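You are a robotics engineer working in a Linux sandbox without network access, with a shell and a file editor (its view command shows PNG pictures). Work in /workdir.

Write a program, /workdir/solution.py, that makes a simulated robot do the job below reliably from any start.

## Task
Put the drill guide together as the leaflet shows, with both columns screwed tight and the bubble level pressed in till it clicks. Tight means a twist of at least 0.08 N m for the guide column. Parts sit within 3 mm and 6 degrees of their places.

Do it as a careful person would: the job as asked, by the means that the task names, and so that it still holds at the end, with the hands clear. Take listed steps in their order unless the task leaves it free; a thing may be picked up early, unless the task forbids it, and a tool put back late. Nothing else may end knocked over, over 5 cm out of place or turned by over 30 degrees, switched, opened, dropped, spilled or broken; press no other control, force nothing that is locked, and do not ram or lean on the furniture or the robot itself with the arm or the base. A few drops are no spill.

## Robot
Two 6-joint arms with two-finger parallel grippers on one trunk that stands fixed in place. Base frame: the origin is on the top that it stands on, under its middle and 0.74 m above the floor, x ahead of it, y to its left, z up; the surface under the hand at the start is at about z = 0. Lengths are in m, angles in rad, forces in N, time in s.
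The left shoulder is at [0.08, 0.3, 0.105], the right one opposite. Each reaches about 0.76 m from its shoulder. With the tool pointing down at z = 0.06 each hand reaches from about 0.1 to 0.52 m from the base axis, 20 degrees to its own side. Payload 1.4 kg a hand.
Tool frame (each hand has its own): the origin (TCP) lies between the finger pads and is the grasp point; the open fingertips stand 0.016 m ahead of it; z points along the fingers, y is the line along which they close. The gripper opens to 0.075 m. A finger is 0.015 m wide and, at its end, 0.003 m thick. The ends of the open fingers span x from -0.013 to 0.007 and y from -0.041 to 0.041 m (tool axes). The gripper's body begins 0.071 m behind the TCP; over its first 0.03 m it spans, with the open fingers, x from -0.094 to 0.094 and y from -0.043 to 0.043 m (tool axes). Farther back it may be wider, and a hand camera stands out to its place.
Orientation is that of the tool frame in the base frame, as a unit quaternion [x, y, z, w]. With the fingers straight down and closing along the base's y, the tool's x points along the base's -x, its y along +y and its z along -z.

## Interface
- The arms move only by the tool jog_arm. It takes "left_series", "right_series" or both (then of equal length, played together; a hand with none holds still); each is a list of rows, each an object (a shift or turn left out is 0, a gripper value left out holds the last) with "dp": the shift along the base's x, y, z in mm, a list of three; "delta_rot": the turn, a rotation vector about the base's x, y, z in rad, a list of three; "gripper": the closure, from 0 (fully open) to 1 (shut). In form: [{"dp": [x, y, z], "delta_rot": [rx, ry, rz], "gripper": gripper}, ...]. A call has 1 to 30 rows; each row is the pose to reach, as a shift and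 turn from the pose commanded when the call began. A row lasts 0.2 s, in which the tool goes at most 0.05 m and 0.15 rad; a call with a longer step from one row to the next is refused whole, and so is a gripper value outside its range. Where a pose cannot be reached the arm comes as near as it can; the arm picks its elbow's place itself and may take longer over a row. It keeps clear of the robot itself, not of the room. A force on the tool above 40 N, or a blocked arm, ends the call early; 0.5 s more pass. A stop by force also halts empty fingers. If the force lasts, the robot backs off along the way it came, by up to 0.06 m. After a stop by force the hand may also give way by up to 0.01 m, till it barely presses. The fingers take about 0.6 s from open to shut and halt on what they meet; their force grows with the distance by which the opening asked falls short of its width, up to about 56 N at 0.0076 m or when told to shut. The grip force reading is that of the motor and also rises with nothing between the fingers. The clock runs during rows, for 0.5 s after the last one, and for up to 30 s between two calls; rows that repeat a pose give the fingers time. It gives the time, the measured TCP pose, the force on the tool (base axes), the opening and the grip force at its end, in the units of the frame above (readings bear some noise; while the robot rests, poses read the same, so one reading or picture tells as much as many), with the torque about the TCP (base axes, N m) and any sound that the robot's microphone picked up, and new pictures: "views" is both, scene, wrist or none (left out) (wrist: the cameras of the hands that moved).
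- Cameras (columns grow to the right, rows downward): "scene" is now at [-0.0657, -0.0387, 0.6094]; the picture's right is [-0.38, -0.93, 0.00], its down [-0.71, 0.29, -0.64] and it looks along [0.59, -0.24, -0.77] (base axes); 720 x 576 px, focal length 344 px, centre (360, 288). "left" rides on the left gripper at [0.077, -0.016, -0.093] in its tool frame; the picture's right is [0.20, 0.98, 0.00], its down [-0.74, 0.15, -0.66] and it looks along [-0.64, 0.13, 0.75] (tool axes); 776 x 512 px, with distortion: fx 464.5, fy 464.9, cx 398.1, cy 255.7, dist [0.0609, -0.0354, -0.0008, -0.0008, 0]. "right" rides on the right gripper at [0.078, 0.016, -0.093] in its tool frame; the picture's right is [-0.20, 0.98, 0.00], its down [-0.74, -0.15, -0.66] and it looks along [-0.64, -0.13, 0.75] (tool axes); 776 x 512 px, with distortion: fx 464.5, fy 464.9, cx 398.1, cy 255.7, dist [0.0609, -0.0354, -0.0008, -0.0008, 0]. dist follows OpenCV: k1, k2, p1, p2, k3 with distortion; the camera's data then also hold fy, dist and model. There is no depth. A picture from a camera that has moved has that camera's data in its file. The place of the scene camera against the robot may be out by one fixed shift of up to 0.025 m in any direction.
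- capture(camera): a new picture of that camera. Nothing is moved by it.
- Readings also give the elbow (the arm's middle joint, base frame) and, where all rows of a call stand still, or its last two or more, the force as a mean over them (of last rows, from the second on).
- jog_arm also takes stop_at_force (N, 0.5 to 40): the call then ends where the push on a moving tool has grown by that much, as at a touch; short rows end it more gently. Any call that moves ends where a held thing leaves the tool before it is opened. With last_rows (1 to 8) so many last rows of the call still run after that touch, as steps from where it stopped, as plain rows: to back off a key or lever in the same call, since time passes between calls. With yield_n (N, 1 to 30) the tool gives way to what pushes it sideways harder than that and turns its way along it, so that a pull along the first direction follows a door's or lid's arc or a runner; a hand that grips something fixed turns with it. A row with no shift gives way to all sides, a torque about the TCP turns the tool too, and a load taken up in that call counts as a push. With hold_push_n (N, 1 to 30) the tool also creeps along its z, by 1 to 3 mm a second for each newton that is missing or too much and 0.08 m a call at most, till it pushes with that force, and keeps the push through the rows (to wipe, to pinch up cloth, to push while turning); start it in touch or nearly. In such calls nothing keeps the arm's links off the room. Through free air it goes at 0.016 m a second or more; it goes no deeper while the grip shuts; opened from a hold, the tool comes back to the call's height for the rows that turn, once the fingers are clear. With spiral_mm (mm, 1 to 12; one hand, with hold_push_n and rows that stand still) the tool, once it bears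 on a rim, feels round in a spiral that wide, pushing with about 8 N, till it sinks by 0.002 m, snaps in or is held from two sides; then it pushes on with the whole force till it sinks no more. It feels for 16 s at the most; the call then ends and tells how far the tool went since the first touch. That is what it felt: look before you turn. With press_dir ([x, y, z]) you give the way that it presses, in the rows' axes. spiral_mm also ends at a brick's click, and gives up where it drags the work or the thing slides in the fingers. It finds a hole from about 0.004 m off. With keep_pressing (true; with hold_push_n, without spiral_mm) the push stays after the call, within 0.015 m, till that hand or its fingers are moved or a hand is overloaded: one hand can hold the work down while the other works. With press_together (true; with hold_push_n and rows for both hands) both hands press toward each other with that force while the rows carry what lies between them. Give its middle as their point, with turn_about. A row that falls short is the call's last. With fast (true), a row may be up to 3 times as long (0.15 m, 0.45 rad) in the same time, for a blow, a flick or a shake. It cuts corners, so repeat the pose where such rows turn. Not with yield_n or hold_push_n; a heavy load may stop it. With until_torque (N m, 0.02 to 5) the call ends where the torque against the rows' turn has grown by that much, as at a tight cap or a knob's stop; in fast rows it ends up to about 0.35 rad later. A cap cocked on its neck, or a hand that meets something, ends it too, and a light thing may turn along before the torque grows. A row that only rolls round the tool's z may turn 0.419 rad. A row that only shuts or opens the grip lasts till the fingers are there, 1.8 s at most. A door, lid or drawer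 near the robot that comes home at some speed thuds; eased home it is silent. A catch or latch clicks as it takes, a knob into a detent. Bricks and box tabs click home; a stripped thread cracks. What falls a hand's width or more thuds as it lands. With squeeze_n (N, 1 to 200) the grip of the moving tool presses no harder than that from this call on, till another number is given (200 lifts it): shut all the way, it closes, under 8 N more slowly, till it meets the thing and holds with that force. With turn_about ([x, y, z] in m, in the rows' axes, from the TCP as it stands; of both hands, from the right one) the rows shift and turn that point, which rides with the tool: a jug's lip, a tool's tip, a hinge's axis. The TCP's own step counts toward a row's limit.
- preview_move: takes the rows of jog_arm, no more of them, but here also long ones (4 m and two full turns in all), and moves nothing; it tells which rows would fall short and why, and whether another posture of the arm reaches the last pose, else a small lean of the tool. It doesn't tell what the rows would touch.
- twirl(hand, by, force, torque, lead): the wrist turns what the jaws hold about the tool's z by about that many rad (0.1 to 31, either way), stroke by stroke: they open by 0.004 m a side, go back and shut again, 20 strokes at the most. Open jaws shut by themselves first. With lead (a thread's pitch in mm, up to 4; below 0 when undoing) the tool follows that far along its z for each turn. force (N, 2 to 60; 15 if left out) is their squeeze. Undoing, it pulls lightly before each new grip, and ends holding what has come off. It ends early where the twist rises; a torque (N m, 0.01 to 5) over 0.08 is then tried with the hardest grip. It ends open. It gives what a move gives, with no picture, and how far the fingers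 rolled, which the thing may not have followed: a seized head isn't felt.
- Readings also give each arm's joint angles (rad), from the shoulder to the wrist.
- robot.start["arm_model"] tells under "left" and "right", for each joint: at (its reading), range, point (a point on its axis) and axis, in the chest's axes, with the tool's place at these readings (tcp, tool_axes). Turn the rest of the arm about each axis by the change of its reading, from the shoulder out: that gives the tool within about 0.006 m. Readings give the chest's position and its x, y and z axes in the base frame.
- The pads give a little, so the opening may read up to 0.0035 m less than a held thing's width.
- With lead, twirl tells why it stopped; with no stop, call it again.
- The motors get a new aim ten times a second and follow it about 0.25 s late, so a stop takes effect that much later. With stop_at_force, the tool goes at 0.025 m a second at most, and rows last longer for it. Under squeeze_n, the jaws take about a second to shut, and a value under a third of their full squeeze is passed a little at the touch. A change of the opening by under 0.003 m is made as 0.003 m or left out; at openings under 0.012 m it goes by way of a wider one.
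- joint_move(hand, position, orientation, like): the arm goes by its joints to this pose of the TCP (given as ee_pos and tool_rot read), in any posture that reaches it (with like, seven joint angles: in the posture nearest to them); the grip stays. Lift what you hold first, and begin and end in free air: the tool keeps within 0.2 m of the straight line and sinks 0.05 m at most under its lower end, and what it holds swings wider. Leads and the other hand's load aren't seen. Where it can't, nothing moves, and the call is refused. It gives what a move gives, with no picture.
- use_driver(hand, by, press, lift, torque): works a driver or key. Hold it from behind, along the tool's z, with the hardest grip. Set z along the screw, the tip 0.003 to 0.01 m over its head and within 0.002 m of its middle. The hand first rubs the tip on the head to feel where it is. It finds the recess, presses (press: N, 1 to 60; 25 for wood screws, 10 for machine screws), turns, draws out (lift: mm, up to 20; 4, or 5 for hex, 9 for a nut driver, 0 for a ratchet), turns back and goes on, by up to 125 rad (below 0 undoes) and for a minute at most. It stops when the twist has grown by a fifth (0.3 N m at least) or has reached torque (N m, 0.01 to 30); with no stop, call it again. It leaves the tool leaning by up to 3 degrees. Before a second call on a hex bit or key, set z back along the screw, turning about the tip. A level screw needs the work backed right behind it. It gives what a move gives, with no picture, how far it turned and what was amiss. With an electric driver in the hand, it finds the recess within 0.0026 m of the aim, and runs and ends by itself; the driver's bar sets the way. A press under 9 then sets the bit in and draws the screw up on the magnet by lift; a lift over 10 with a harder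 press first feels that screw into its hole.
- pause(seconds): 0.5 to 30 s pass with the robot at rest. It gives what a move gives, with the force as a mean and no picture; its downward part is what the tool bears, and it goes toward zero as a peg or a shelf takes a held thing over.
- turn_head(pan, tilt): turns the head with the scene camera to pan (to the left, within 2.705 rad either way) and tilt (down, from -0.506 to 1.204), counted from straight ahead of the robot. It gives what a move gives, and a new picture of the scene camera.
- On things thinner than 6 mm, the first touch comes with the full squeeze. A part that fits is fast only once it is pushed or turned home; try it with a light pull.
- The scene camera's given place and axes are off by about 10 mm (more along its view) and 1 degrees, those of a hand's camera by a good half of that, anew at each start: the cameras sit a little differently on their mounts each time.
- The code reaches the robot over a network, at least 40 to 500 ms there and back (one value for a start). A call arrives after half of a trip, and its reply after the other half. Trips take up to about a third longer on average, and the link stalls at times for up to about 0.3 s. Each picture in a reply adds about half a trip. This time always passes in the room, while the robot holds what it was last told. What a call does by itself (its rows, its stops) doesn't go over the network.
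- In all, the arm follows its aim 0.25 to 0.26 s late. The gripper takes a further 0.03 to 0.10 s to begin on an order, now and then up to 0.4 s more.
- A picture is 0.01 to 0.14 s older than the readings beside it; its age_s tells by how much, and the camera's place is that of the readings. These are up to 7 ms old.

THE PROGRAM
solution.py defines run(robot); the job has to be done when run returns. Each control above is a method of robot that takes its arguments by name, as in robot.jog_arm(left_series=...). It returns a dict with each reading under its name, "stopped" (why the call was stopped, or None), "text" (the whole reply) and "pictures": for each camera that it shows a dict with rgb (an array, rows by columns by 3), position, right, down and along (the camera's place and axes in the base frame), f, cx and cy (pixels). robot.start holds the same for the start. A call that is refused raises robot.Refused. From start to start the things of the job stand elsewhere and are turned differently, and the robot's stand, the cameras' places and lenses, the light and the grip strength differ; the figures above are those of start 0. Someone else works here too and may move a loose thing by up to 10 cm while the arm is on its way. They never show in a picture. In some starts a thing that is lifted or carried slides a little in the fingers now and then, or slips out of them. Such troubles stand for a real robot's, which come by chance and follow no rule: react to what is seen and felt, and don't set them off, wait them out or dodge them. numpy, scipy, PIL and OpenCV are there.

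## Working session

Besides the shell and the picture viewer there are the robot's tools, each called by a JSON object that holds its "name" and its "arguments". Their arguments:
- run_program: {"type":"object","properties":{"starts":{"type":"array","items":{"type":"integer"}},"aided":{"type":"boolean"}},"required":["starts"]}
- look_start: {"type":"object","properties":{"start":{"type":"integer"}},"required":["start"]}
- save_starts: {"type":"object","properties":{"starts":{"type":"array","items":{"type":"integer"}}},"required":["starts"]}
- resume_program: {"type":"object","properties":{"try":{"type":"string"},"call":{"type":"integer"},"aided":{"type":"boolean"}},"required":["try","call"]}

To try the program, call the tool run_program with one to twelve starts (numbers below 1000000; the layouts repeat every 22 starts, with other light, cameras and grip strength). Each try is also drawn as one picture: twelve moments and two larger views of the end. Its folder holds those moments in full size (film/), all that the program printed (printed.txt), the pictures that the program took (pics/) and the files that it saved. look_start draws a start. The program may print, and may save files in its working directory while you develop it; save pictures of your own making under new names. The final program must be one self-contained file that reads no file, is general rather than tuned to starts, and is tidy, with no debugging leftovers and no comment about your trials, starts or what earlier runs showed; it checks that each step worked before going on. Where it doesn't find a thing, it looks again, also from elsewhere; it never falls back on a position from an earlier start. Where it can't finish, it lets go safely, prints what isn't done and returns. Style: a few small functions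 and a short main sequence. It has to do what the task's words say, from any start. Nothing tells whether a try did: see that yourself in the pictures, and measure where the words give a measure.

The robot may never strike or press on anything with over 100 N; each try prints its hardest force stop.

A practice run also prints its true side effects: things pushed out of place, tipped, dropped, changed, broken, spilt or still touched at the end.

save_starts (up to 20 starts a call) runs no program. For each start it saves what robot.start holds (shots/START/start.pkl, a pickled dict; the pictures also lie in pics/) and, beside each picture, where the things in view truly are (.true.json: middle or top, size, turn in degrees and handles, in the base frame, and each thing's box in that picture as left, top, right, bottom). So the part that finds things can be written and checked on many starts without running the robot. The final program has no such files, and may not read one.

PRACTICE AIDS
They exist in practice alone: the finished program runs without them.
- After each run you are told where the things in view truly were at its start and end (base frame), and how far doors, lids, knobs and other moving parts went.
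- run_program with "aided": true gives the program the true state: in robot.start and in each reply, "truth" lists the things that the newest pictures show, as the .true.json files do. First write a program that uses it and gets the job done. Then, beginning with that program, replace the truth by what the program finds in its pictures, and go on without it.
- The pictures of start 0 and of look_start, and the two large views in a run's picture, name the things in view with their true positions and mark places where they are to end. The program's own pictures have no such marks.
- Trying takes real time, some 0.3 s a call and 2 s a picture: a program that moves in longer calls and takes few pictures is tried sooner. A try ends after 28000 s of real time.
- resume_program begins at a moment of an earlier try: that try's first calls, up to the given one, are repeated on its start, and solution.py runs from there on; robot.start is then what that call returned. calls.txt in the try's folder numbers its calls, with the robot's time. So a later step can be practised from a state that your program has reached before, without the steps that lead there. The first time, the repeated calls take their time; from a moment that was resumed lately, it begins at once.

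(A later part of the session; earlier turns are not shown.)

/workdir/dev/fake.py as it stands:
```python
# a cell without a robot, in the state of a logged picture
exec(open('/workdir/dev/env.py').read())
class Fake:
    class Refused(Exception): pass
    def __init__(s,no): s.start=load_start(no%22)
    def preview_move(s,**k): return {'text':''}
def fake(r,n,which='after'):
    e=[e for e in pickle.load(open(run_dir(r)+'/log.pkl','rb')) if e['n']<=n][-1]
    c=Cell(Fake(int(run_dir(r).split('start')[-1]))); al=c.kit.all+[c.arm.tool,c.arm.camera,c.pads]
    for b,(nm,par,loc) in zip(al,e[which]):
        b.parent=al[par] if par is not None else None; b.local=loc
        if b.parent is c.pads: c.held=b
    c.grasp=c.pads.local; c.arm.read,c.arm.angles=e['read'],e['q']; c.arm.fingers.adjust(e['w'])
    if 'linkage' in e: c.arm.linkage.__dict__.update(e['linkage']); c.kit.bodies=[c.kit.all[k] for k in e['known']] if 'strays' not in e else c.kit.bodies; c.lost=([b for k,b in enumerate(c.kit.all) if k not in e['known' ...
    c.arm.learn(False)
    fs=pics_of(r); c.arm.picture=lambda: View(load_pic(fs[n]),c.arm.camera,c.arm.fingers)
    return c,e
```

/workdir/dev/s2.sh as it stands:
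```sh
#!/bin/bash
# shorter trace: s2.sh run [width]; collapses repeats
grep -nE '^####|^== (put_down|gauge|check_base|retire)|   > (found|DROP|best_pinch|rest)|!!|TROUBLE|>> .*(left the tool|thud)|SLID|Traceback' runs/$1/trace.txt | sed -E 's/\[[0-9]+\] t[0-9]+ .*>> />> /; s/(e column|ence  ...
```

```bash
cd /workdir; cat src/f_cell.py src/g_find.py
```

```text
# ---------------------------------------------------------------- hand and eye together

BERTH = 16 * MM
STAR = np.r_[np.zeros((1, 3)), np.eye(3), -np.eye(3)]

# How far a part may shift along and turn about the tool's axes while it is held fast, and when it has slid.
HELD_FAST = np.r_[np.array([0.4, 0.15, 0.4]) * MM, np.array([0.3, 0.7, 0.3]) * DEG]
SLID = np.r_[np.array([0.6, 0.25, 0.6]) * MM, np.array([0.5, 6, 0.5]) * DEG]


class Cell:
    """The arm and the kit, and what is known of them."""

    def __init__(self, robot):
        self.arm, self.kit = Arm(robot), Kit()
        self.pads = Body("pads", self.arm.tool)
        self.wanted, self.held, self.lost, self.grasp = None, None, None, None
        self.taken_from, self.last_sure, self.misses, self.snags, self.laid_out = None, None, [], 0, False
        self.dice = np.random.default_rng(0)

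    def known(self):
        return [body for body in self.kit.bodies if body is not self.lost]

    def look(self, wide=False, doubts=()):
        """Takes a picture and brings the hand, the base, the wanted part and the doubted ones into line with it."""
        arm, kit = self.arm, self.kit
        view, known = arm.picture(), self.known()
        scenery = [body for body in known if body is not self.held]
        movable = [body for body in scenery if body in (kit.base, self.wanted) and body.parent is kit.board]
        loose = {body: doubt(1, 2, 1, 0.5) if body.stray else doubt(0, 0.5, 0.7, 0) for body in movable}
        loose[arm.tool] = doubt(0.8, 0.8, 4, 3) if wide else doubt(0.6, 0.6, 2, 2)
        loose.update(doubts)
        if wide:
            view.fit(scenery, {arm.tool: loose[arm.tool]}, WIDE, known)
        view.fit(scenery, loose, FINE, known)
        if not view.shows(scenery, 0.68):
            view.refit(scenery, arm.tool, doubt(1, 1, 4, 4), 8 * MM * STAR, known, 80)
        for body in movable:
            count = 60 if body is kit.base else 20
            if not view.shows([body], 0.55) and view.refit([body], body, doubt(0, 5, 6, 0), STAR[:1], known, count):
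                view.fit(scenery, loose, FINE, known)
        arm.learn(sure=view.shows(scenery, 0.68, 120))
        if self.held:
            self.watch(view, wide)
        return view

    def watch(self, view, wide):
        """Finds how the part lies in the fingers now, as it may have turned or slid."""
        self.pads.local = self.grasp
        view.fit([self.held], {self.pads: HELD_FAST}, FINE, self.kit.bodies)
        if wide and (self.held.name == "column" or not view.shows([self.held], 0.8)):
            down = unit(-self.arm.tool.world[2, :3] * (1, 0, 1))
            spare = 17 * MM * down[2] - (carry(self.in_hand(), self.held.skin()) @ down).min()
            drops, before = np.outer(np.arange(-6 * MM, spare, 2 * MM), down), self.held.local
            for loose in (HELD_FAST, SLID):
                shifts = drops + before[:3, 3] - self.held.local[:3, 3]
                if view.refit([self.held], self.pads, loose, shifts, self.kit.bodies, 20, 0.7, self.held):
                    self.grasp = self.pads.local

    def clasp(self, part, point, across):
        """Ties a part to the hand, with its gripped point midway between the pads and square to them."""
        local = inverse(self.arm.tool.world) @ part.world
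        self.grasp = self.pads.local = pose(carry(local, point) * (1, 0, 1))
        square = rotation(np.cross(local[:3, :3] @ across, (0, 1, 0))) @ local[:3, :3]
        self.held, part.parent, part.local = part, self.pads, pose(-square @ point, square)

    def in_hand(self):
        return inverse(self.arm.tool.world) @ self.held.world

    def hand_on(self, part):
        """The tool's pose in the part's frame."""
        return inverse(part.world) @ self.arm.tool.world

    def spheres(self):
        """Spheres that cover the hand and what it holds."""
        spheres = hand_spheres(self.arm.fingers.width)
        if self.held:
            return np.r_[spheres, np.pad(carry(self.in_hand(), self.held.skin()), ((0, 0), (0, 1)))]
        return spheres

    def near(self, tool, spread):
        """A random pose near the given one, mostly higher and nearer to the arm."""
        upright_load = self.held and self.held.world[2, 2] > 0.9
        lean = 0 if upright_load else self.dice.uniform(-2, 6) * spread
        turn = rotation(self.dice.normal(0, 5 * spread) * UP) @ tool[:3, :3] @ rotation((0, -lean, 0))
        return pose(tool[:3, 3] + self.dice.normal((-0.3, -0.5, 0.6), 1.0) * spread, turn)

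    def route(self, goal):
        """A way to the goal that is in reach and gives everything a berth, grown from both ends."""
        spheres, ends = self.spheres(), np.array([self.arm.tool.world, goal])
        gaps = self.kit.clearance(ends, spheres, [self.held])
        if self.arm.leeway([goal]) <= 0.02 or gaps[1] < -3 * MM:
            raise Trouble("a pose is out of reach or leaves the hand no room")

        def free(start, end):
            poses = np.array(line(start, end, 0.008))
            away = np.linalg.norm(poses[:, None, :3, 3] - ends[:, :3, 3], axis=2)
            need = np.minimum(BERTH, (gaps - MM + 0.15 * away).min(1))
            return (self.kit.clearance(poses, spheres, [self.held]) >= need).all() and self.arm.leeway(poses[::-2]) > 0.02

        trees, sample = ([[ends[0]]], [[ends[1]]]), goal
        for count in range(600):
            ways = [min(tree, key=lambda way: np.dot(apart(way[-1], sample), (1, 0.1))) for tree in trees]
            links = [free(way[-1], sample) for way in ways]
            if all(links):
                way, short = ways[0] + [sample] + ways[1][::-1], [ends[0]]
                while len(way) > 1:
                    way = way[next((k for k in range(len(way) - 1, 1, -1) if free(way[0], way[k])), 1):]
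                    short.append(way[0])
                return short[1:]
            for tree, way, link in zip(trees, ways, links):
                tree += [way + [sample]] * int(link)
            start, end = (tree[self.dice.integers(len(tree))][-1] for tree in trees)
            share = self.dice.choice([0, 0.25, 0.5, 0.75, 1])
            centre = self.arm.swing(goal, share) if count % 2 else between(start, end, share)
            sample = self.near(centre, min(0.05, 0.008 + count * MM))
        raise Trouble("no clear way was found")

    def travel(self, goal):
        for waypoint in self.route(goal):
            if not self.arm.move(waypoint):
                raise Trouble("the arm was stopped on its way")
        return self.look(wide=True)

    def ease(self, tools, opening, ignore):
        """How well a way of the tool suits, from 1 at best to below 0: by reach and by the room round the hand."""
        reach = self.arm.leeway(tools) / 0.25
        if reach < 0:
            return -9
        spheres = hand_spheres(opening)
        tips = spheres[:, 2] > -15 * MM
        fine = np.concatenate([np.linspace(start, end, 4) for start, end in zip(tools, tools[1:])])
        at_tips = self.kit.clearance(fine, spheres[tips], ignore).min() / MM
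        behind = self.kit.clearance(tools, spheres[~tips], ignore).min() / MM
        return min(1, reach, behind / 12, (at_tips + 10) / 12, at_tips / 2 + 0.5)


# ---------------------------------------------------------------- finding things

# Tool poses from which the board is first looked at: place, azimuth, lean.
SURVEY = (((0.41, -0.13, 0.12), 80, 10), ((0.35, -0.18, 0.12), 85, 5), ((0.26, -0.20, 0.12), 85, 5))
# Points on and round the board (mm) at which a search looks, each along an azimuth.
SWEEP = ((0, -80, 80), (-190, -60, 80), (190, -70, 60), (190, 70, 60), (0, 100, 80), (-190, 80, 80),
         (-130, -160, 10), (120, -160, 10), (-290, 0, 100), (300, -20, 20))
REACH = 0.66


def grid(middle, span, step):
    ticks = np.arange(-int(span / step), int(span / step) + 1) * step
    return middle + np.stack(np.meshgrid(ticks, ticks, [0.0]), -1).reshape(-1, 3)


def locate(cell, mover, turns):
    """Finds the base in a new picture and moves the mover, itself or the board, to match."""
    arm, base = cell.arm, cell.kit.base
    view = arm.picture()
    stances = [upright(0, 0, 0, heading(base.world) + turn * DEG) for turn in range(-turns, turns + 1, 4)]
    ahead = carry(arm.tool.world, (-0.04, 0, 0.1))
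    found = view.scan(base, stances, grid(np.r_[ahead[:2], BOARD_TOP * MM], 0.2, 5 * MM), 5 * MM)[0][1]
    mover.attach(mover.parent, found @ inverse(base.world) @ mover.world)
    view.fit([base], {arm.tool: doubt(4, 4, 4, 4), mover: doubt(0, 3, 10, 0)}, WIDE + FINE, [])
    arm.learn(sure=False)
    return view.shows([base], 0.5, 60)


def calibrate(arm):
    """Fits the camera's mount to the outline of the fingers; tells whether it fits."""
    shifts = 9 * MM * (np.indices((3, 3, 3)).reshape(3, -1).T - 1)
    return arm.picture().refit([arm.fingers], arm.camera, doubt(0.5, 0.5, 6, 6), shifts, [], 50, 0.8)


def survey(cell):
    """Finds the camera's mount by the fingers and the board by the base, and looks along the board."""
    arm, board = cell.arm, cell.kit.board
    poses = [pose(place, aim(azimuth * DEG, lean * DEG)) for place, azimuth, lean in SURVEY]
    arm.move(pose((0.40, -0.22, 0.13), aim(60 * DEG, 10 * DEG)))
    for tool in poses:
        arm.move(tool)
        board.local = np.eye(4)
        if calibrate(arm) and locate(cell, board, 12):
            break
    else:
        raise Trouble("the base was not found")
    for tool in poses:
        cell.travel(tool)


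def glance(cell, point, azimuth=80):
    """Looks at the point, about along the azimuth, from a free pose that shows it beyond the fingertips."""
    options, camera = [], cell.arm.camera.local[:3, 3]
    for turn in (0, 20, -20, 45, -45, 70, -70):
        for height, lean in ((0.12, 0), (0.13, 10), (0.15, 20), (0.18, 30), (0.22, 40)):
            turned = aim((azimuth + turn) * DEG, lean * DEG)
            sight = turned @ (-0.42, 0, 0.91)
            distance = (point[2] - height - turned[2] @ camera) / sight[2]
            tool = pose(point - distance * sight - turned @ camera, turned)
            ease = min(1, cell.arm.leeway([tool]) / 0.15, cell.kit.clearance([tool], cell.spheres(), [cell.held])[0] / 0.025)
            if ease > 0.3:
                options.append((ease - abs(turn) / 150 - lean / 100 - 10 * max(0, 0.2 - distance), tool))
    if not options:
        raise Trouble("there is no place to look from")
    view = cell.travel(max(options, key=first)[1])
    view.keep(cell.known())
    return view


def check_base(cell):
    """Makes sure of where the base is, as it or the whole board may have been moved."""
    kit = cell.kit
    for azimuth in (80, 40, 100):
        view = glance(cell, kit.base.middle, azimuth)
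        if view.shows([kit.base], 0.55, 40):
            return
        locate(cell, kit.base if view.shows([kit.board], 0.6) else kit.board, 60)
    raise Trouble("the base was not found")


def flipped(part, frame):
    return frame @ pose(part.size[1] * UP, rotation((np.pi, 0, 0)))


def stances(part):
    """The ways in which the part can stand, lie or lean, with its middle over the origin."""
    radius, height = part.size
    if part.name == "carriage":
        return [upright(0, 0, 0, yaw * DEG) for yaw in range(-90, 90, 5)]
    turns = np.arange(0, np.pi * (1 if part.name in ("pin", "spring", "column") else 2), min(0.4, 12 * MM / height))
    frames = [np.eye(4), flipped(part, np.eye(4))]
    for slope in np.array([0, 1, -1]) * np.arcsin(min(0.7, 45 * MM / height)):
        middle = (radius * np.cos(slope) + height / 2 * abs(np.sin(slope))) * UP
        frames += [pose(middle, lying(turn) @ rotation((0, slope, 0))) @ pose(-height / 2 * UP) for turn in turns]
    return frames


def alike(one, other):
    distance, angle = apart(one, other)
    return distance < 20 * MM and angle < 15 * DEG


def candidates(cell, part, view, middle, span, count):
    """Resting poses round the middle that the view suggests for the part."""
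    spots = grid(middle, span, 3 * MM)
    spots = spots[carry(inverse(cell.kit.board.world), spots)[:, 1] < (LEAFLET_FOOT + 15) * MM]
    spots = spots[np.linalg.norm((spots - cell.arm.linkage.points[0])[:, :2], axis=1) < REACH]
    spots[:, 2] = cell.kit.floor(spots)
    chosen = []
    for _, frame in view.scan(part, stances(part), spots, 3 * MM):
        if len(chosen) < count and not any(alike(frame, other) for other in chosen):
            chosen += [frame] * int(cell.kit.hover(part, frame) < 12 * MM)
    return chosen


def match(cell, part, start, views):
    """Fits the part to the views from a pose; gives how well they bear it out, from 0 to 1, and the pose."""
    pivot = Body("pivot", None, pose(carry(start, part.size[1] / 2 * UP)))
    part.attach(pivot, start)
    views[0].fit([part], {pivot: doubt(8, 6, 6, 6)}, WIDE[len(views) < 2:] + FINE, cell.known(), views[1:])
    part.attach(cell.kit.board)
    counts, shares = np.array([view.tally([part]) for view in views]).T
    contrasts = [view.scan(part, [pose(-part.middle) @ part.world], part.middle[None], 2 * MM) for view in views]
    contrast = np.mean([found[0][0] if found else 0 for found in contrasts])
    skin = carry(part.world, part.skin())
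    buried = (cell.kit.floor(skin) - skin[:, 2] > 4 * MM).mean() * (part.world[2, 2] < 0.97)
    floating = np.clip(cell.kit.hover(part, part.world) / MM - 8, 0, 20) / 60
    return (counts @ shares / (counts.sum() + 10) + contrast) / 2 - buried - floating, part.world


def polish(cell, part, starts, views):
    """The best match from any of the starts, tried also along the part's axis and with its ends swapped."""
    best = max((match(cell, part, start, views) for start in starts), key=first)
    if part.name == "carriage":
        return best
    starts = [best[1] @ pose(share * part.size[1] * UP) for share in (0, 0.08, -0.08, 0.16, -0.16, 0.3, -0.3)]
    best = max((match(cell, part, start, views) for start in starts), key=first)
    ends = []
    for start in (best[1], flipped(part, best[1])):
        score, frame = match(cell, part, start, views)
        ends.append((sum(view.merit([part]) for view in views) + 3 * frame[2, 2], score, frame))
    return max(ends, key=first)[1:]


def standard(part, frame):
    """The same rest with the axes that the grasps expect: x downward, and of two like ends the handier as the top."""
    if part.name == "carriage":
        return frame @ upright(0, 0, 0, np.pi * (abs(heading(frame) - 0.2) > np.pi / 2))
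    if part.name in ("pin", "spring") and frame[:3, 2] @ (0.3, -0.6, 1) < 0:
        frame = flipped(part, frame)
    if np.linalg.norm(frame[:2, 2]) * part.size[1] < 5 * MM:
        half, plumb = part.size[1] / 2 * UP, rotation(np.cross(frame[:3, 2], np.sign(frame[2, 2]) * UP))
        return pose(carry(frame, half), plumb @ frame[:3, :3]) @ pose(-half)
    return frame @ upright(0, 0, 0, np.arctan2(-frame[2, 1], -frame[2, 0]))


def odds(cell, part, found, tried):
    """A match's score, less if it is far from where the part last was for sure or where it was sought in vain."""
    score, frame = found
    distance = np.linalg.norm((carry(frame, part.size[1] / 2 * UP) - cell.last_sure)[:2])
    missed = any(alike(frame, other) for other in cell.misses)
    return score - max(0, distance - 0.1) / 2 - 0.1 * missed - 0.2 * sum(alike(frame, other) for other in tried)


def face_on(cell, part):
    """Looks at the nearer end of a rod, which tells its top from its foot."""
    near, far = sorted(carry(part.world, np.outer((0, part.size[1]), UP)), key=lambda end: end @ (0.5, 0.8, -1))
    return glance(cell, near, np.clip(np.arctan2(*(far - near)[1::-1]) / DEG, 0, 110))


def search(cell, part, guesses, point, azimuth, tried):
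    """Looks round the point and, if something there is like the part, at that from two sides; gives its odds and pose."""
    view = glance(cell, point, azimuth)
    matches = [match(cell, part, start, [view]) for start in guesses + candidates(cell, part, view, point, 0.2, 8)]
    found = max(matches, key=lambda option: odds(cell, part, option, tried))
    if odds(cell, part, found, []) < 0.4:
        return 0.0, found[1]
    tried.append(found[1])
    part.attach(cell.kit.board, found[1])
    views = [glance(cell, part.middle, side) for side in (20, 90)]
    starts = [start for view in views for start in candidates(cell, part, view, part.middle, 0.04, 4)]
    found = polish(cell, part, [found[1]] + guesses + starts, views)
    if part.name == "column" and found[0] > 0.45:
        part.attach(cell.kit.board, found[1])
        found = polish(cell, part, [found[1]], views + [face_on(cell, part)])
    return odds(cell, part, found, []), found[1]


def find(cell, part, guesses):
    """Looks for the part where it was last and then all round the board, till two views bear it out."""
    board, below = cell.kit.board, cell.last_sure * (1, 1, 0) + 0.025 * UP
    points = [(carry(board.world, (x * MM, y * MM, 0.02)), azimuth) for x, y, azimuth in SWEEP]
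    points = [(below, 80)] + sorted(points, key=lambda point: np.linalg.norm(point[0] - below))
    best, tried = (0.0, guesses[0]), []
    for point, azimuth in points:
        with suppress(Trouble):
            best = max(best, search(cell, part, guesses, point, azimuth, tried), key=first)
        part.attach(board, standard(part, best[1]))
        if best[0] > 0.62:
            break
    if best[0] < 0.45:
        raise Trouble(f"the {part.name} was not found")
    cell.lost, part.stray = None, True
```

```bash
cd /workdir; cat src/h_grasp.py src/z_main.py
```

```text
# ---------------------------------------------------------------- choosing grasps

# In mm, degrees and N: the point gripped on the part, its place ahead of the tool's origin, the leans of the tool that
# suit, the part's width, the squeeze, the lift that frees it from its packing, where it is gripped when it lies, the
# azimuths from which the fingers meet its flats, and the roll of the tool.
ALL_ROUND = range(-180, 180, 10)
Grip = namedtuple("Grip", "point depth leans width force lift sides azimuths roll", defaults=[ALL_ROUND, 0])
GRIPS = {"bushing": Grip((0, 0, 23.5), 9, (5, 12, 20), 25, 30, 25, (24, 20)),
         "pin": Grip((0, 0, 33), 6, (15, 20, 25), 12, 30, 30, (31, 21, 11, 37, 5)),
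         "level": Grip((0, 0, 13), 10, (20, 25), 18, 30, 20, (11, 6)),
         "column": Grip((0, 0, 72.5), 15, (22, 26, 30), 16, 35, 25, (65, 45, 85, 105, 125, 25)),
         "spring": Grip((0, 0, 30), 6, (45, 50), 23, 25, 25, (30, 45, 15, 60)),
         "carriage": Grip((-36, 0, 17), 6, (32, 36), 38, 55, 20, (-36, 0, 36), (0,)),
         "spindle": Grip((0, 0, 110), 7, (62, 58, 55), 18, 40, 64, (110, 77), (40,))}

# A place in the base's frame, in mm: where, the height of the part's foot as it enters, as it is let go and at home,
# and the part's axes there if they matter.
Seat = namedtuple("Seat", "at mouth rest home turn", defaults=[None])
ASIDE = Seat((85, -105), 0, 0, 0, np.eye(3))
FREE_SPOTS = ((-40, -122, 0), (-60, -122, 0), (-42, -30, PLATE_TOP))
HOVER = 18
BACK = np.array([0.65, 0.0, -0.76])


def hold(grip, azimuth, lean):
    """The tool's pose in the frame of the part that it grips."""
    turn = aim(azimuth * DEG, lean * DEG) @ rotation(grip.roll * DEG * UP)
    return pose(np.array(grip.point) * MM, turn) @ pose((MM, 0, -grip.depth * MM))


def backed(tool, distance):
    """The tool's pose drawn back along its camera's line of sight, always rising a little."""
    return pose(np.maximum(tool[:3, :3] @ BACK, (-1, -1, 0.15)) * distance * MM) @ tool


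def raised(tool, distance):
    return pose(distance * MM * UP) @ tool


def drawn(tool, distance):
    return tool @ pose(-distance * MM * UP)


def span(part, grasp):
    """The part's width between the pads, for the tool's pose in the part's frame."""
    return part.size[1] if abs(grasp[2, 1]) > 0.7 else GRIPS[part.name].width * MM


def opening(part, grasp):
    return min(span(part, grasp) + (12 if part.stray else 17) * MM, FULL_OPENING)


def seated(cell, seat, height):
    return cell.kit.base.world @ pose(np.array([*seat.at, height]) * MM, np.eye(3) if seat.turn is None else seat.turn)


def unspun(grasp):
    """The turn of a rod about its own axis that makes the fingers point towards its x."""
    return rotation(-np.arctan2(grasp[1, 2], grasp[0, 2]) * UP)


def side_grips(part):
    """The grips on a part that lies; on a rod the fingertips end just short of its far side."""
    grip = GRIPS[part.name]
    if part.name == "carriage":
        return [grip._replace(point=(along, 0, 17), azimuths=(0, 180)) for along in grip.sides]
    return [grip._replace(point=(0, 0, along), depth=17.5 - grip.width / 2, leans=(55, 52, 58, 62, 68), lift=30,
                          force=grip.force + 15 * (part.name == "column")) for along in grip.sides]


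def approaches(cell, part, grip, lean):
    """The ways in to the grip and out again, each with its ease; a low stray part is come at from above."""
    tall = part.name == "column" and abs(part.world[2, 2]) > 0.7
    back, out = (drawn, drawn) if grip.roll else (raised if part.stray and not tall else backed, raised)
    options = []
    for azimuth in ALL_ROUND if part.stray and part.name != "carriage" else grip.azimuths:
        grasp = hold(grip, azimuth, lean)
        tool = part.world @ grasp
        if tool[2, 2] < -0.4 and abs(tool[2, 1]) < 0.55:
            way = [back(tool, 45), back(tool, 22), tool, out(tool, grip.lift)]
            turn = np.arctan2(-tool[0, 1], tool[1, 1]) / DEG
            odd = abs(turn - 75) / (1500 if part.stray else 500) + abs(tool[2, 1]) / 2
            options.append((cell.ease(way, opening(part, grasp), [part]) - odd, way))
    return options


def best_turn(cell, part, grasp, seat):
    """How well the grasp suits at the seat, and the seat turned so that the hand has most room."""
    axis = seated(cell, seat, 100)[None, :3, 3]
    around = [body for body in cell.kit.bodies if body is part or body.name == "column" and body.distance(axis) < 0]
    options = []
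    for azimuth in range(-30, 121, 10) if seat.turn is None else [75]:
        turned = seat._replace(turn=rotation(azimuth * DEG * UP) @ unspun(grasp)) if seat.turn is None else seat
        above, down = (seated(cell, turned, height) @ grasp for height in (seat.mouth + HOVER, seat.rest))
        ease = cell.ease([above, down, backed(down, 25), backed(down, 50)], opening(part, grasp), around)
        options.append((ease - abs(azimuth - 75) / 200, turned))
    return max(options, key=first)


def best_rest(cell, part, grasp):
    """How well the grasp suits for putting the part on a free spot, best upright or else lying the handy way, and that seat."""
    if part.name == "carriage":
        return max((best_turn(cell, part, grasp, ASIDE._replace(turn=rotation(turn * UP))) for turn in (0, np.pi)), key=first)
    radius, height = np.array(part.size) / MM
    balance, skin = max(height / 2, GRIPS[part.name].sides[0]), np.pad(part.skin(), ((0, 0), (0, 1)))
    rests = [(lying(turn * DEG), radius, 1.2 + 2 * cell.laid_out + abs(turn + 65) / 100) for turn in range(-245, 115, 15)]
    rests += [(rotation(turn * DEG * UP), 0, abs(turn - 75) / 400) for turn in range(-180, 180, 15) if part.name != "spindle"]
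    options = []
    for x, y, floor in FREE_SPOTS[:2 + (height < 30)]:
        for turn, rise, cost in rests:
            seat = Seat(np.array([x, y]) - balance * turn[:2, 2], *[floor + rise] * 3, turn @ unspun(grasp))
            down = seated(cell, seat, seat.rest) @ grasp
            if down[2, 2] < -0.4 and cell.kit.clearance([seated(cell, seat, seat.rest + 4)], skin, [part])[0] > 3 * MM:
                way = [raised(down, HOVER), down, backed(down, 25), backed(down, 50)]
                ease = cell.ease(way, opening(part, grasp), [part])
                options.append((min(3 * ease, 1) - cost - 5 * (ease < -0.2), seat))
    return max(options, key=first, default=(-99, None))


def choose(cell, part, options, least, variety):
    """The easiest option that the robot can take, varied after misses: its grip, and its way in as poses in the part's frame."""
    variety *= len(cell.misses)
    for ease, grip, way in sorted(options, key=lambda option: cell.dice.normal(-option[0], variety)):
        if ease > least and cell.arm.clears_body(way):
            return grip, inverse(part.world) @ way
    return None


def best_grasp(cell, part, seat):
    """The grip and way in that suit best both where the part is and at its seat, if there are any."""
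    options, sideways = [], part.stray and part.name in ("spring", "spindle")
    for order, grip in enumerate([GRIPS[part.name]] + side_grips(part) * int(sideways)):
        for rank, lean in enumerate(grip.leans):
            ways = [(ease, way) for ease, way in approaches(cell, part, grip, lean) if ease > -0.3]
            there = best_turn(cell, part, hold(grip, 0, lean), seat)[0] if ways else 0
            options += [(min(here, there) + 0.2 * here - 0.05 * order - 0.08 * rank, grip, way) for here, way in ways]
    return choose(cell, part, options, 0 if part.stray and part.name != "carriage" else -0.3, 0.1)


def best_pinch(cell, part):
    """The grip and way in that suit best for moving the part to a free spot; a short rod may be taken by its ends."""
    options, grips = [], side_grips(part)
    if part.name != "carriage" and part.size[1] < FULL_OPENING:
        grips.append(grips[0]._replace(point=(0, 0, part.size[1] / 2 / MM), roll=90))
    for order, grip in enumerate(grips):
        for lean in np.outer((1, -1), [90] if grip.roll else (10, 25, 40, 47, 55, 70, 90, 110, 125, 145)).ravel():
            here, way = max(approaches(cell, part, grip, lean), key=first, default=(-9, None))
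            if here > -0.9:
                there = best_rest(cell, part, inverse(part.world) @ way[2])[0]
                room = min(4 * here, 1) - 0.5 * (here < 0)
                options.append((room + there - 0.1 * order - abs(abs(lean) - 90) / 500, grip, way))
    choice = choose(cell, part, options, -5, 0.3)
    if not choice:
        raise Trouble(f"the hand has no room at the {part.name}")
    return choice


def run(robot):
    cell = Cell(robot)
    left = steps(cell)
    try:
        while left:
            _, step, *arguments = left[0]
            step(cell, *arguments)
            left.pop(0)
    except (Trouble, robot.Refused) as trouble:
        print(f"Stopped because {trouble}. Not done:", ", ".join(step[0] for step in left))
    try:
        retire(cell)
    except (Trouble, robot.Refused) as trouble:
        print(f"The hand could not be taken clear because {trouble}.")
```

```bash
cd /workdir; cat src/i_steps.py
```

```text
# ---------------------------------------------------------------- taking and fitting parts

NUDGES = ((0, 0), (0, 0), (0, 1.3), (0, -1.3), (1.3, 0), (-1.3, 0), (0, 2.5), (0, -2.5))
THREAD_TURNS, PITCH = 4, 1.5


def holds(cell, part):
    return abs(cell.arm.fingers.width - span(part, cell.hand_on(part))) < 4 * MM


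def check_hold(cell, part):
    if not holds(cell, part):
        raise Trouble(f"the {part.name} is not in the hand")


def check_sight(view, part, share):
    if not view.shows([part], share):
        raise Trouble(f"the {part.name} is not where it should be")


def placing(cell, seat, height):
    """The tool's pose that puts the held part at that height on the seat's axis."""
    return seated(cell, seat, height) @ cell.hand_on(cell.held)


def foot(cell, part):
    """Where the part's foot is in the base's frame, in mm."""
    return carry(inverse(cell.kit.base.world), part.world[:3, 3]) / MM


def pick(cell, part, grip, way):
    """Closes in on the part by sight, grips it and lifts it free."""
    arm, share = cell.arm, 0.25 if part.stray else 0.4
    cell.wanted = part
    arm.open(opening(part, way[2]))
    check_sight(cell.travel(part.world @ way[0]), part, share)
    for step in way[1:3]:
        arm.move(part.world @ step, stride=0.012, stop_at_force=25)
        if apart(arm.tool.world, part.world @ step)[0] > 5 * MM:
            raise Trouble(f"the hand was held up on its way to the {part.name}")
        check_sight(cell.look(), part, share)
    arm.grip(grip.force)
    check_hold(cell, part)
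    cell.look(doubts={part: doubt(1, 1, 1, 0.3)})
    cell.taken_from, cell.misses, cell.snags = part.world, [], 0
    cell.clasp(part, np.array(grip.point) * MM, way[2][:3, 1])
    arm.shift(cell.taken_from[:3, :3] @ (way[3] - way[2])[:3, 3], stride=0.012)
    check_hold(cell, part)


def aloft(cell, part, view):
    """Whether the held part hangs free; a column that the picture does not bear out may have slid to the ground."""
    skin = carry(part.world, part.skin())
    return (skin[:, 2] - cell.kit.floor(skin)).min() > 5 * MM and (part.name != "column" or view.shows([part], 0.5))


def lift(cell, part, height):
    """Raises the part straight up till it is free, and on to that height as far as there is reach and room."""
    arm = cell.arm
    for _ in range(3):
        rise = 0
        while cell.kit.tangled(part, raised(part.world, rise - 6)):
            rise += 5
        while rise < height - foot(cell, part)[2]:
            higher = [raised(arm.tool.world, rise + 10)]
            if arm.leeway(higher) < 0.12 or cell.kit.clearance(higher, cell.spheres(), [part])[0] < 3 * MM:
                break
            rise += 10
        if not arm.shift(rise * MM * UP, stride=0.012):
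            break
        check_hold(cell, part)
        expected = foot(cell, part)[2]
        if not aloft(cell, part, cell.look(wide=True)):
            break
        if foot(cell, part)[2] > expected - 6:
            return
    raise Trouble(f"the {part.name} did not come up")


def centre(cell, part, seat, height):
    """Brings the part's foot over the seat at that height."""
    for share in (1, 0.7, 0.7, 0.7, 0.7, 0.7):
        cell.arm.move(between(cell.arm.tool.world, placing(cell, seat, height), share), stride=0.008)
        check_hold(cell, part)
        cell.look()
        if np.linalg.norm(foot(cell, part)[:2] - seat.at) < 0.6:
            return


def lower(cell, part, seat):
    """Lowers the part till it is down or held up; gives how far the hand trails its command, in mm."""
    height, lag = foot(cell, part)[2], 0
    while height > seat.rest + 0.7 and lag < 6:
        step = 8 - lag if height > seat.mouth - 4 else 20
        target = max(height - step, seat.rest - 1.5)
        free = cell.arm.move(placing(cell, seat, target), stride=0.004, stop_at_force=12)
        check_hold(cell, part)
        cell.look()
        height = foot(cell, part)[2]
        lag = max(0, lag + height - target) if free else 6
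    return lag


def gauge(cell, column, seat):
    """Stands the column on the plate beside its stud, which tells how far below the fingers its foot is."""
    beside = seat._replace(at=np.add(seat.at, (0, -18)), mouth=0, rest=0)
    centre(cell, column, beside, foot(cell, column)[2])
    lag = lower(cell, column, beside)
    slide = (foot(cell, column)[2] - PLATE_TOP) * MM
    column.attach(cell.pads, pose(-slide * UP) @ column.world)
    cell.arm.shift((lag + 18) * MM * UP, stride=0.006)
    cell.look()


def carry_over(cell, part, seat):
    """Carries the part to above the seat; gives the seat, turned to suit the grasp."""
    hover = seat.mouth + HOVER + 10 * (part.name == "column")
    if np.linalg.norm(foot(cell, part)[:2] - seat.at) < 4 and part.world[2, 2] > 0.99:
        return best_turn(cell, part, cell.hand_on(part), seat)[1]
    lift(cell, part, max(hover, PLATE_TOP + HOVER + 6 * (part.world[2, 2] < 0.9)))
    seat = best_turn(cell, part, cell.hand_on(part), seat)[1]
    if part.name == "spindle" and seat.mouth > 100:
        before = [backed(placing(cell, seat, seat.mouth - 40), distance) for distance in (110, 90, 70, 50)]
        cell.travel(max(before, key=lambda tool: min(cell.arm.leeway([tool]), 0.1)))
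    view = cell.travel(placing(cell, seat, hover))
    if view.tally([cell.kit.base])[0] > 40 and not view.shows([cell.kit.base], 0.4):
        check_base(cell)
        cell.travel(placing(cell, seat, hover))
    return seat


def insert(cell, part, seat):
    """Lowers the part into its seat; where it catches, it is lifted and tried a little to one side."""
    height, entered = seat.mouth, 0
    for count, nudge in enumerate(NUDGES):
        nudged = seat._replace(at=seat.at + np.multiply(nudge, 2 if seat.mouth > 100 else 1))
        centre(cell, part, nudged, height + 3)
        lag = lower(cell, part, nudged)
        height = foot(cell, part)[2]
        entered += height < seat.mouth - 8
        if height < seat.rest + 2 or entered > 2:
            return True
        cell.arm.shift((lag + (10 if entered else HOVER)) * MM * UP, stride=0.006)
        cell.look(wide=not entered)
        if part.name == "column" and count == 0:
            gauge(cell, part, seat)
        height = height if entered else max(seat.mouth, min(height, foot(cell, part)[2] - HOVER))
    return False


def withdraw(cell, part, loose):
    """Backs the open hand away and looks at the part."""
    for distance in (25, 25):
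        cell.arm.move(backed(cell.arm.tool.world, distance), stride=0.012)
        view = cell.look(doubts={part: loose})
    return view


def let_go(cell, part, parent, frame, loose):
    cell.arm.open(opening(part, cell.hand_on(part)))
    part.attach(parent, frame)
    cell.held, cell.last_sure = None, part.middle
    return withdraw(cell, part, loose)


def leave_seated(cell, part, seat):
    """Lets go of the part and makes sure that it is seen to be at home."""
    view = let_go(cell, part, cell.kit.base, seated(cell, seat, seat.home), doubt(0.3, 0.3, 0.1, 0.5))
    plain = part.name in ("pin", "column")
    if not plain and not view.shows([part], 0.8):
        higher = np.outer(np.arange(4, seat.mouth - seat.home + 4, 4), MM * UP)
        view.refit([part], part, doubt(1, 0.3, 0.3, 2), higher, cell.known(), 20)
    check_sight(view, part, 0.8 if plain else 0.55)
    if not at_home(cell, part, seat):
        raise Trouble(f"the {part.name} is not all the way down")


def put_down(cell, part):
    """Puts the held part on a free spot."""
    ease, seat = best_rest(cell, part, cell.hand_on(part))
    if ease < -12:
        raise Trouble(f"there is no room to put the {part.name} down")
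    seat = carry_over(cell, part, seat)
    centre(cell, part, seat, seat.rest + 6)
    lower(cell, part, seat)
    part.stray, cell.laid_out = True, abs(part.world[2, 2]) < 0.5
    check_sight(let_go(cell, part, cell.kit.board, standard(part, part.world), doubt(3, 2, 2, 1)), part, 0.5)


def at_home(cell, part, seat):
    return part.world[2, 2] > np.cos(5 * DEG) and np.abs(foot(cell, part) - (*seat.at, seat.home)).max() < 2.5


def touch_down(cell):
    """Lowers the hand till what it holds bears on something."""
    arm = cell.arm
    for _ in range(20):
        room = cell.kit.clearance([arm.tool.world], hand_spheres(arm.fingers.width), [cell.held])[0]
        if room < 5 * MM or not arm.shift(-min(room, 0.02) * UP, stride=0.004, stop_at_force=8):
            return


def recover(cell, part, seat):
    """Gets back to a known state, in which the part is seen in the hand or has been put down or found again."""
    if cell.held and holds(cell, part):
        cell.snags += 1
        if cell.snags < 3 and aloft(cell, part, cell.look(wide=True)):
            return put_down(cell, part) if cell.snags == 2 else None
        touch_down(cell)
    if cell.held:
        cell.last_sure = part.middle
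    elif part.stray:
        cell.misses.append(part.world)
    last, cell.held, cell.lost, cell.laid_out = part.world, None, part, False
    part.attach(cell.kit.board)
    cell.arm.open(opening(part, cell.hand_on(part)))
    ways = [[back(cell.arm.tool.world, distance) for distance in (15, 40)] for back in (backed, raised)]
    ease, way = max(((cell.ease(way, cell.arm.fingers.width, [part]), way) for way in ways), key=first)
    if ease > -1:
        cell.arm.move(way[-1], stride=0.012)
    fallen = pose(cell.kit.floor(last[None, :3, 3])[0] * UP + last[:3, 3] * (1, 1, 0), last[:3, :3])
    part.attach(cell.kit.board, fallen)
    cell.arm.open(0.06)
    find(cell, part, [fallen, last, cell.taken_from, seated(cell, seat, seat.home)])
    if not cell.look().shows([cell.kit.base], 0.55):
        check_base(cell)


def attempt(cell, part, seat):
    """Takes the part to its seat or, if it lies awkwardly, lays it out anew; tells whether it is seated."""
    if not cell.held:
        if at_home(cell, part, seat):
            part.attach(cell.kit.base, seated(cell, seat, seat.home))
            return True
        choice = best_grasp(cell, part, seat)
        pick(cell, part, *(choice or best_pinch(cell, part)))
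        if not choice:
            put_down(cell, part)
            return False
    turned = carry_over(cell, part, seat)
    if not insert(cell, part, turned):
        put_down(cell, part)
        raise Trouble(f"the {part.name} would not go in")
    leave_seated(cell, part, turned)
    return True


def bring(cell, part, seat):
    """Puts the part in its seat; if it gets lost on the way it is looked for and taken again."""
    cell.taken_from, cell.last_sure, cell.misses, cell.laid_out = part.world, part.middle, [], False
    troubled, lost = False, 0
    for _ in range(12):
        try:
            if troubled:
                recover(cell, part, seat)
            troubled = False
            if attempt(cell, part, seat):
                return
        except Trouble:
            troubled, lost = True, lost + (cell.lost is part)
            if lost == 2 or len(cell.misses) > 3:
                raise
    raise Trouble(f"the {part.name} could not be put in its place")


def set_aside(cell, carriage):
    """Moves the carriage to where the hand can take it once the columns stand."""
    bring(cell, carriage, ASIDE)
    carriage.attach(cell.kit.board)


def fit_level(cell, level):
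    """Stands the level in its recess and presses it with the shut fingertips till it clicks."""
    arm, seat = cell.arm, Seat(RECESS, PLATE_TOP, 28, 25.5)
    bring(cell, level, seat)

    def above(height):
        return pose(seated(cell, seat, seat.home + 15.4 + height)[:3, 3], aim(75 * DEG, 0)) @ pose((0, 0, -15.5 * MM))

    arm.open(0.003)
    cell.travel(above(17))
    for _ in range(3):
        arm.move(above(6), stride=0.008)
        cell.look()
        arm.move(above(2), stride=0.008)
        for _ in range(10):
            if arm.clicks or not arm.jog([{"dp": [0, 0, -3]}] * 2):
                break
        arm.move(above(22))
        if arm.clicks:
            level.attach(cell.kit.base, seated(cell, seat, 24.4))
            return
    raise Trouble("the level did not click")


def gripping(column, azimuth):
    return pose(column.world[:3, 3]) @ hold(GRIPS["column"], azimuth, 28)


def stroke(cell, column, force, sweep, **options):
    """Swings the open hand back round the column, grips and turns it clockwise; gives the turn made in degrees."""
    arm = cell.arm

    def azimuth():
        return np.arctan2(*arm.tool.world[1::-1, 2]) / DEG

    def swing(end):
        return [gripping(column, step) for step in np.linspace(azimuth(), end, 2 + int(abs(end - azimuth()) / 6.5))[1:]]

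    arm.move(*swing(80))
    cell.look()
    arm.move(gripping(column, 80), stride=0.008)
    arm.grip(force)
    check_hold(cell, column)
    arm.move(*swing(80 - sweep), **options)
    turned = 80 - azimuth()
    arm.open(0.03)
    return turned


def fit_column(cell, column, at):
    """Runs the column down its stud with a light grip, then tightens it till the twist stops it twice running."""
    bring(cell, column, Seat(at, STUD_TOP, 36, 36))
    cell.travel(backed(gripping(column, 80), 40))
    for _ in range(4 * THREAD_TURNS):
        stroke(cell, column, 15, 90)
        column.local = column.local @ pose(-PITCH / 4 * MM * UP)
    stops = 0
    for _ in range(24):
        stops = stops + 1 if stroke(cell, column, 38, 45, until_torque=0.14) < 20 else 0
        if stops == 2:
            break
    view = withdraw(cell, column, doubt(0, 0, 0, 1))
    if stops < 2 or not view.shows([column], 0.5) or foot(cell, column)[2] > PLATE_TOP + 3:
        raise Trouble("the column is not tight")


# ---------------------------------------------------------------- the job

def steps(cell):
    """The leaflet's steps in order, each with its name, its function and that function's arguments."""
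    parts = cell.kit.parts
    (bushing,), (level,), (carriage,), (spindle,) = (parts[name] for name in ("bushing", "level", "carriage", "spindle"))
    return [("finding the kit", survey),
            ("bushing", bring, bushing, Seat((0, 0), PLATE_TOP, 17.5, 15)),
            *[("fence pin", bring, pin, Seat(at, PLATE_TOP, 16, 16)) for pin, at in zip(parts["pin"], PIN_HOLES)],
            ("bubble level", fit_level, level),
            ("setting the carriage aside", set_aside, carriage),
            *[("column", fit_column, column, at) for column, at in zip(parts["column"], STUDS)],
            *[("spring", bring, spring, Seat(at, 180, 64, PLATE_TOP)) for spring, at in zip(parts["spring"], STUDS)],
            ("carriage", bring, carriage, Seat((0, 0), 180, 100, 100, np.eye(3))),
            ("spindle", bring, spindle, Seat((0, 0), 124, 33, 33))]


def retire(cell):
    """Puts down whatever the hand holds and takes the hand clear of the work."""
    if cell.held and holds(cell, cell.held):
        try:
            put_down(cell, cell.held)
        except Trouble:
            if cell.held:
                touch_down(cell)
    cell.held = None
    cell.arm.open(0.05)
    cell.travel(pose((0.33, -0.26, 0.15), aim(50 * DEG, 25 * DEG)))
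```

```bash
cd /workdir; ls runs | tail -14; for s in $(ls runs | grep ^032_); do echo "--- $s"; dev/s2.sh $s 130 | grep -v '####' | head -14; done
```

```text
029_start51
031_start43
032_start52
032_start53
032_start54
032_start55
032_start56
032_start57
032_start58
032_start59
032_start60
032_start61
032_start67
032_start71
--- 032_start52
138: >> stopped in row 4 (right hand): the held thing left the tool; the commanded pose is now the measured one
139: !! pick the pin is not in the hand
155: > found mid[ 231. -163. 33.] t0 dir153 TRUE [ 235. -176. 33.] y-4.0 t0 | [431. -62. 49.] y-12.0 t0 cpu 19
177: held [-162.2 -89.9 55.2] t 1 SLID [ 235. -176. 90.] y-4.0 t1 | [431. -62. 49.] y-12.0 t0
237: !! pick the level is not where it should be
253: > found mid[ 529. -212. 20.] t0 dir-157 TRUE le level [ 537. -204. 20.] y-4.0 t0 cpu 22
829: held [-188.6 -27.7 184.9] t 0 SLID [ 216. -110. 232.] y-4.0 t0 | [453. -99. 77.] y-14.0 t0
1069:== retire
--- 032_start53
88: >> stopped in row 3 (right hand): the held thing left the tool; the commanded pose is now the measured one
89: !! lift the pin did not come up
105: > found mid[ 280. -192. 33.] t0 dir-22 TRUE [ 240. -197. 33.] y-1.0 t0 | [ 286. -198. 33.] y10.0 t0 cpu 20
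804: !! pick the carriage is not where it should be
820: > found mid[ 409. -215. 23.] t1 dir-4 TRUE [ 416. -215. 24.] y-1.0 t0 cpu 17
960:== retire
--- 032_start54
95: >> stopped in row 4 (right hand): the held thing left the tool; the commanded pose is now the measured one
96: !! pick the pin is not in the hand
112: > found mid[ 299. -206. 33.] t0 dir159 TRUE [ 249. -198. 33.] y-3.0 t0 | [ 295. -200. 33.] y-4.0 t0 cpu 19
1027:== retire
--- 032_start55
650: held [-126.3 -27.9 179.6] t 2 SLID [ 215. -135. 47.] y3.0 t0 | [ 278. -130. 228.] y-8.0 t1
904: held [-11.9 -86.1 104.3] t 1 SLID [ 393. -184. 178.] y54.0 t1
941:== retire
--- 032_start56
189: !! pick the level is not where it should be
205: > found mid[ 546. -217. 21.] t0 dir-160 TRUE le level [ 543. -218. 20.] y-1.0 t0 cpu 22
214: !! pick the level is not where it should be
239: > found mid[ 458. -205. 20.] t0 dir-145 TRUE le level [ 454. -204. 20.] y-2.0 t0 cpu 80
997:== retire
--- 032_start57
683: held [-124.4 -25.6 183.5] t 1 SLID [ 223. -129. 47.] y-1.0 t0 | [ 287. -127. 228.] y-6.0 t1
837: held [ 79.6 -104.4 203.6] t 6 SLID [ 491. -208. 228.] y0.0 t6
975:== retire
--- 032_start58
895:== retire
--- 032_start59
197: !! pick the level is not where it should be
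213: > found mid[ 549. -202. 20.] t0 dir-159 TRUE le level [ 542. -213. 20.] y0.0 t0 cpu 23
884: held [198.2 35.4 146.8] t 1 SLID [599. -79. 222.] y10.0 t1
891: held [-13.5 -86.9 104.7] t 1 SLID [ 388. -203. 177.] y50.0 t1
942:== retire
--- 032_start60
944:== retire
--- 032_start61
157: held [-163. -92.4 48.8] t 2 SLID [ 237. -197. 81.] y0.0 t0 | [424. -69. 49.] y-5.0 t0
982:== retire
--- 032_start67
930:== retire
--- 032_start71
944:== retire
```

```bash
cd /workdir; cat /tmp/s1.py; cat dev/x2.py dev/x5.py dev/x6.py; cat dev/dbg.py | head -120
```

```text
exec(open('/workdir/dev/fake.py').read())
import re
# spring insertions: error of the model's spring middle against truth, in base frame, along / across the azimuth
for d in sorted(glob.glob('/workdir/runs/02[579]_start*')):
    try: L=pickle.load(open(d+'/log.pkl','rb'))
    except Exception: continue
    txt=open(d+'/trace.txt').read().split('\n'); seen=set(); name=os.path.basename(d)
    for i,l in enumerate(txt):
        m=re.match(r'== insert spring \[ ?(-?48)',l)
        if not m or m.group(1) in seen: continue
        seen.add(m.group(1)); j=i+1
        while j<len(txt) and not txt[j].startswith('=='): j+=1
        blk=txt[i:j]; tries=1+sum(bool(re.search(r'dp\[ ?-?0\.\d? +-?0\.\d? +(1[5-9]|2\d)\.',x)) for x in blk)
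        k=next(k for k,x in enumerate(blk) if 'stop_at_force' in x); pl=[x for x in blk[:k] if x.startswith('  pic')][-1]; n=int(pl.split()[0][3:])
        p0=int([x for x in txt[:i] if x.startswith('  pic')][-1].split()[0][3:]); out=[]
        for nn,which in ((p0,'before'),(p0,'after'),(n,'after')):
            e=[e for e in L if e['n']==nn][0]; kit=Kit(); tool=Body('tool'); al=kit.all+[tool,Body('camera',tool),Body('pads',tool)]
            for b,(nm,par,loc) in zip(al,e[which]): b.parent=al[par] if par is not None else None; b.local=loc
            held=[b for b in al if b.parent is al[-1]][0]; t=e['truth']; t=t.get('things',[]) if isinstance(t,dict) else t
            sp=[x for x in t if 'spring' in x['name'] and x['centre'][2]>.2]
            if not sp: out.append('   -   '); continue
            T=[x for ee in L if ee['truth'] for x in (ee['truth'].get('things',[]) if isinstance(ee['truth'],dict) else ee['truth']) if x['name']=='drill guide base' and ee['n']<=nn][-1]
            tb=rotation(-T['yaw']*DEG*UP)@(np.array(sp[0]['centre'])-T['centre']); mb=carry(inverse(kit.base.world),held.middle)
            az=np.arctan2(tool.world[1,2],tool.world[0,2]); err=rotation(-az*UP)@(tb-mb+(0,0,.021))*1000
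            out.append(str(np.round(err,1)))
        print(name,m.group(1),'az',round(az/DEG),'tries',tries,*out,re.sub(r'.*\] ','',pl))
import traceback
SHARE=[0.0]; ONLY=[None]; RNG=[None]; DONE=set(); KEEP_ON=[False]
_carry=carry_over
def carry_over(c,part,seat):
    "practice fault: open the fingers on the way, once a step"
    key=(part,tuple(seat.at)); a=c.arm; rng=RNG[0]
    if TAG[0]=='pick' and key not in DONE and not part.stray:
        DONE.add(key)
        if rng.random()<SHARE[0] and (ONLY[0] is None or part.name in ONLY[0]):
            lift(c,part,min(seat.mouth+HOVER,rng.uniform(25,110)))
            if rng.random()<0.55: p=line(a.tool.world,pose(15*MM*UP)@a.tool.world,0.008)
            else:
                s=best_turn(c,part,c.hand_on(part),seat)[1]
                p=line(a.tool.world,c.route(placing(c,s,s.mouth+HOVER))[0],0.025)[:int(rng.integers(1,4))]
            rows=a.rows(a.read,a.follow(p)[0]); rows=rows+[dict(rows[-1]) for _ in range(3)]; k=max(0,len(p)-2)
            rows[k]['gripper']=1-(GRIPS[part.name].width+14)/75; rows[k+2]['gripper']=1.0
            a.jog(rows); a.jog([{'gripper':1.0}]*3); say('   > DROP',axis(part,part.world),'w',round(a.fingers.width*1000,1))
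            check_hold(c,part); raise Trouble('stopped')
    return _carry(c,part,seat)
def job(c,left):
    for name,step,*args in left:
        say('#### step',name)
        try: step(c,*args)
        except Trouble as t:
            say('TROUBLE',t); print(name,':',t)
            if not KEEP_ON[0] or name in ('column','carriage','spring'): break
            try: retire(c)
            except Trouble as t: say('TROUBLE',t); break
            if c.lost: c.kit.bodies.remove(c.lost); c.lost=None
    try: retire(c)
    except Trouble as t: say('TROUBLE',t); print(t)
def start(robot): c=Cell(Spy(robot)); CELL[0]=c; return c,steps(c)
def run(robot):
    t0=time.time(); RNG[0]=np.random.default_rng(int(robot.start['pictures']['right']['rgb'].sum()))
    try: job(*start(robot))
    except Exception: say(traceback.format_exc()); print(traceback.format_exc()[-600:])
    finally: finish(); print('real',round(time.time()-t0),'cpu',round(time.process_time()),'pics',NPIC[0])
SHARE[0]=1.0; KEEP_ON[0]=True
def start(robot): c=Cell(Spy(robot)); CELL[0]=c; return c,steps(c)[:6]
SHARE[0]=0.5; KEEP_ON[0]=True; ONLY[0]=('column','spring','carriage','spindle')

# ======================= dev harness =======================
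import pickle, os, time, sys
np.set_printoptions(linewidth=220,suppress=True,precision=2)
_kit=Kit.__init__
def _k(s): _kit(s); s.all=list(s.bodies)
Kit.__init__=_k
T0=time.time(); CAP=[5400]; LOG=[]; NPIC=[0]; OUT=[]
def say(*a):
    OUT.append(' '.join(str(x) for x in a))
def overlay(view,bodies,others=None,z=1):
    im=(255*(view.rgb[:,:,::-1].clip(0,255)/255.)**0.7).astype(np.uint8)
    if z!=1: im=cv2.resize(im,None,fx=z,fy=z,interpolation=cv2.INTER_CUBIC)
    for b in bodies:
        rows=view.outline(b,[o for o in (others or bodies) if o.blocks])
        if not len(rows): continue
        px,n,_=view.pixels(b,rows); f,_,w=view.match(b,rows,2); e=np.abs(((f-px)*n).sum(1))
        for u,ok in zip(px,(e<1.2)&(w>.1)): cv2.circle(im,tuple(np.int32(np.round(((u+.5)*z-.5)*16))),14,(0,255,0) if ok else (0,0,255),-1,cv2.LINE_AA,4)
    return im[::-1,::-1].copy()
def fmt(T): return f"{np.round(T[:3,3]*1000,1)} r{np.round(rotvec(T[:3,:3])/DEG,1)}"
class Spy:
    def __init__(s,robot): s._r=robot; s.start=robot.start; s.Refused=robot.Refused; s.n=0
    def __getattr__(s,name):
        f=getattr(s._r,name)
        def call(**kw):
            if time.time()-T0>CAP[0]: raise RuntimeError('time cap')
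            r=f(**kw); s.n+=1
            if name=='capture': NPIC[0]+=1; s.truth=r.get('truth'); return r
            if 'right_ee_pos' not in r: say(f'  [{s.n}] {name}',r['text']); return r
            extra=[l for l in r['text'].split('\n') if not l.startswith(('left_','right_','chest','head','time_s','right joints','stops so'))]
            rows=kw.get('right_series'); d=''
            if rows: d=f"n{len(rows)} dp{np.round(rows[-1].get('dp',[0,0,0]),1)} dr{np.round(np.array(rows[-1].get('delta_rot',[0,0,0]))/DEG,1)}"+(f" g{rows[-1]['gripper']:.2f}" if 'gripper' in rows[-1] else '')
            o={k:(np.round(v,3) if not isinstance(v,str) else v) for k,v in kw.items() if k!='right_series'}
            say(f"  [{s.n}] t{r['time_s']:.0f} {name if name!='jog_arm' else ''}{d} {' '.join(f'{k}={v}' for k,v in o.items())} -> {np.round(np.array(r['right_ee_pos'])*1000,1)} F{np.array(r['right_wrist_force'])} M{np.array(r['right_moment'])} w{r['right_width']*1000:.1f} gf{r['right_finger_force']}",*(['>>']+extra if extra else []))
            return r
        return call
def record(view,arm,kit,tag,before=None):
    bodies=kit.bodies
    im=overlay(view,CELL[0].known()+[arm.fingers]); cv2.putText(im,f'{NPIC[0]} {tag}',(5,25),0,0.7,(0,255,255),2)
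    cv2.imwrite(f'v{NPIC[0]:03d}.jpg',im,[cv2.IMWRITE_JPEG_QUALITY,85])
    LOG.append(dict(n=NPIC[0],tag=tag,before=before,after=state(arm,kit),read=arm.read,q=arm.angles,w=arm.fingers.width,linkage=dict(arm.linkage.__dict__),known=[kit.all.index(b) for b in CELL[0].known()],strays=[k for k,b in enumerate(kit.all) if b.stray],call=arm.robot.n,truth=getattr(arm.robot,'truth',None)))
    say(f"  pic{NPIC[0]} {tag} tcp{np.round(arm.tool.world[:3,3]*1000,1)} off{np.round(change(arm.read,arm.tool.world)[:3]*1000,1)} fix{np.round(change([x for x in before if x[0]=='tool'][0][2],arm.tool.world)[:3]*1000,1)} "+' '.join(f"{b.name[:4]}{c}/{h:.2f}" for b,(c,h) in view.support.items() if c>=10))
def state(arm,kit):
    al=kit.all+[arm.tool,arm.camera,CELL[0].pads]
    return [(b.name,al.index(b.parent) if b.parent else None,b.local.copy()) for b in al]
def finish():
    open('trace.txt','w').write('\n'.join(OUT)+'\n'); pickle.dump(LOG,open('log.pkl','wb'))
```

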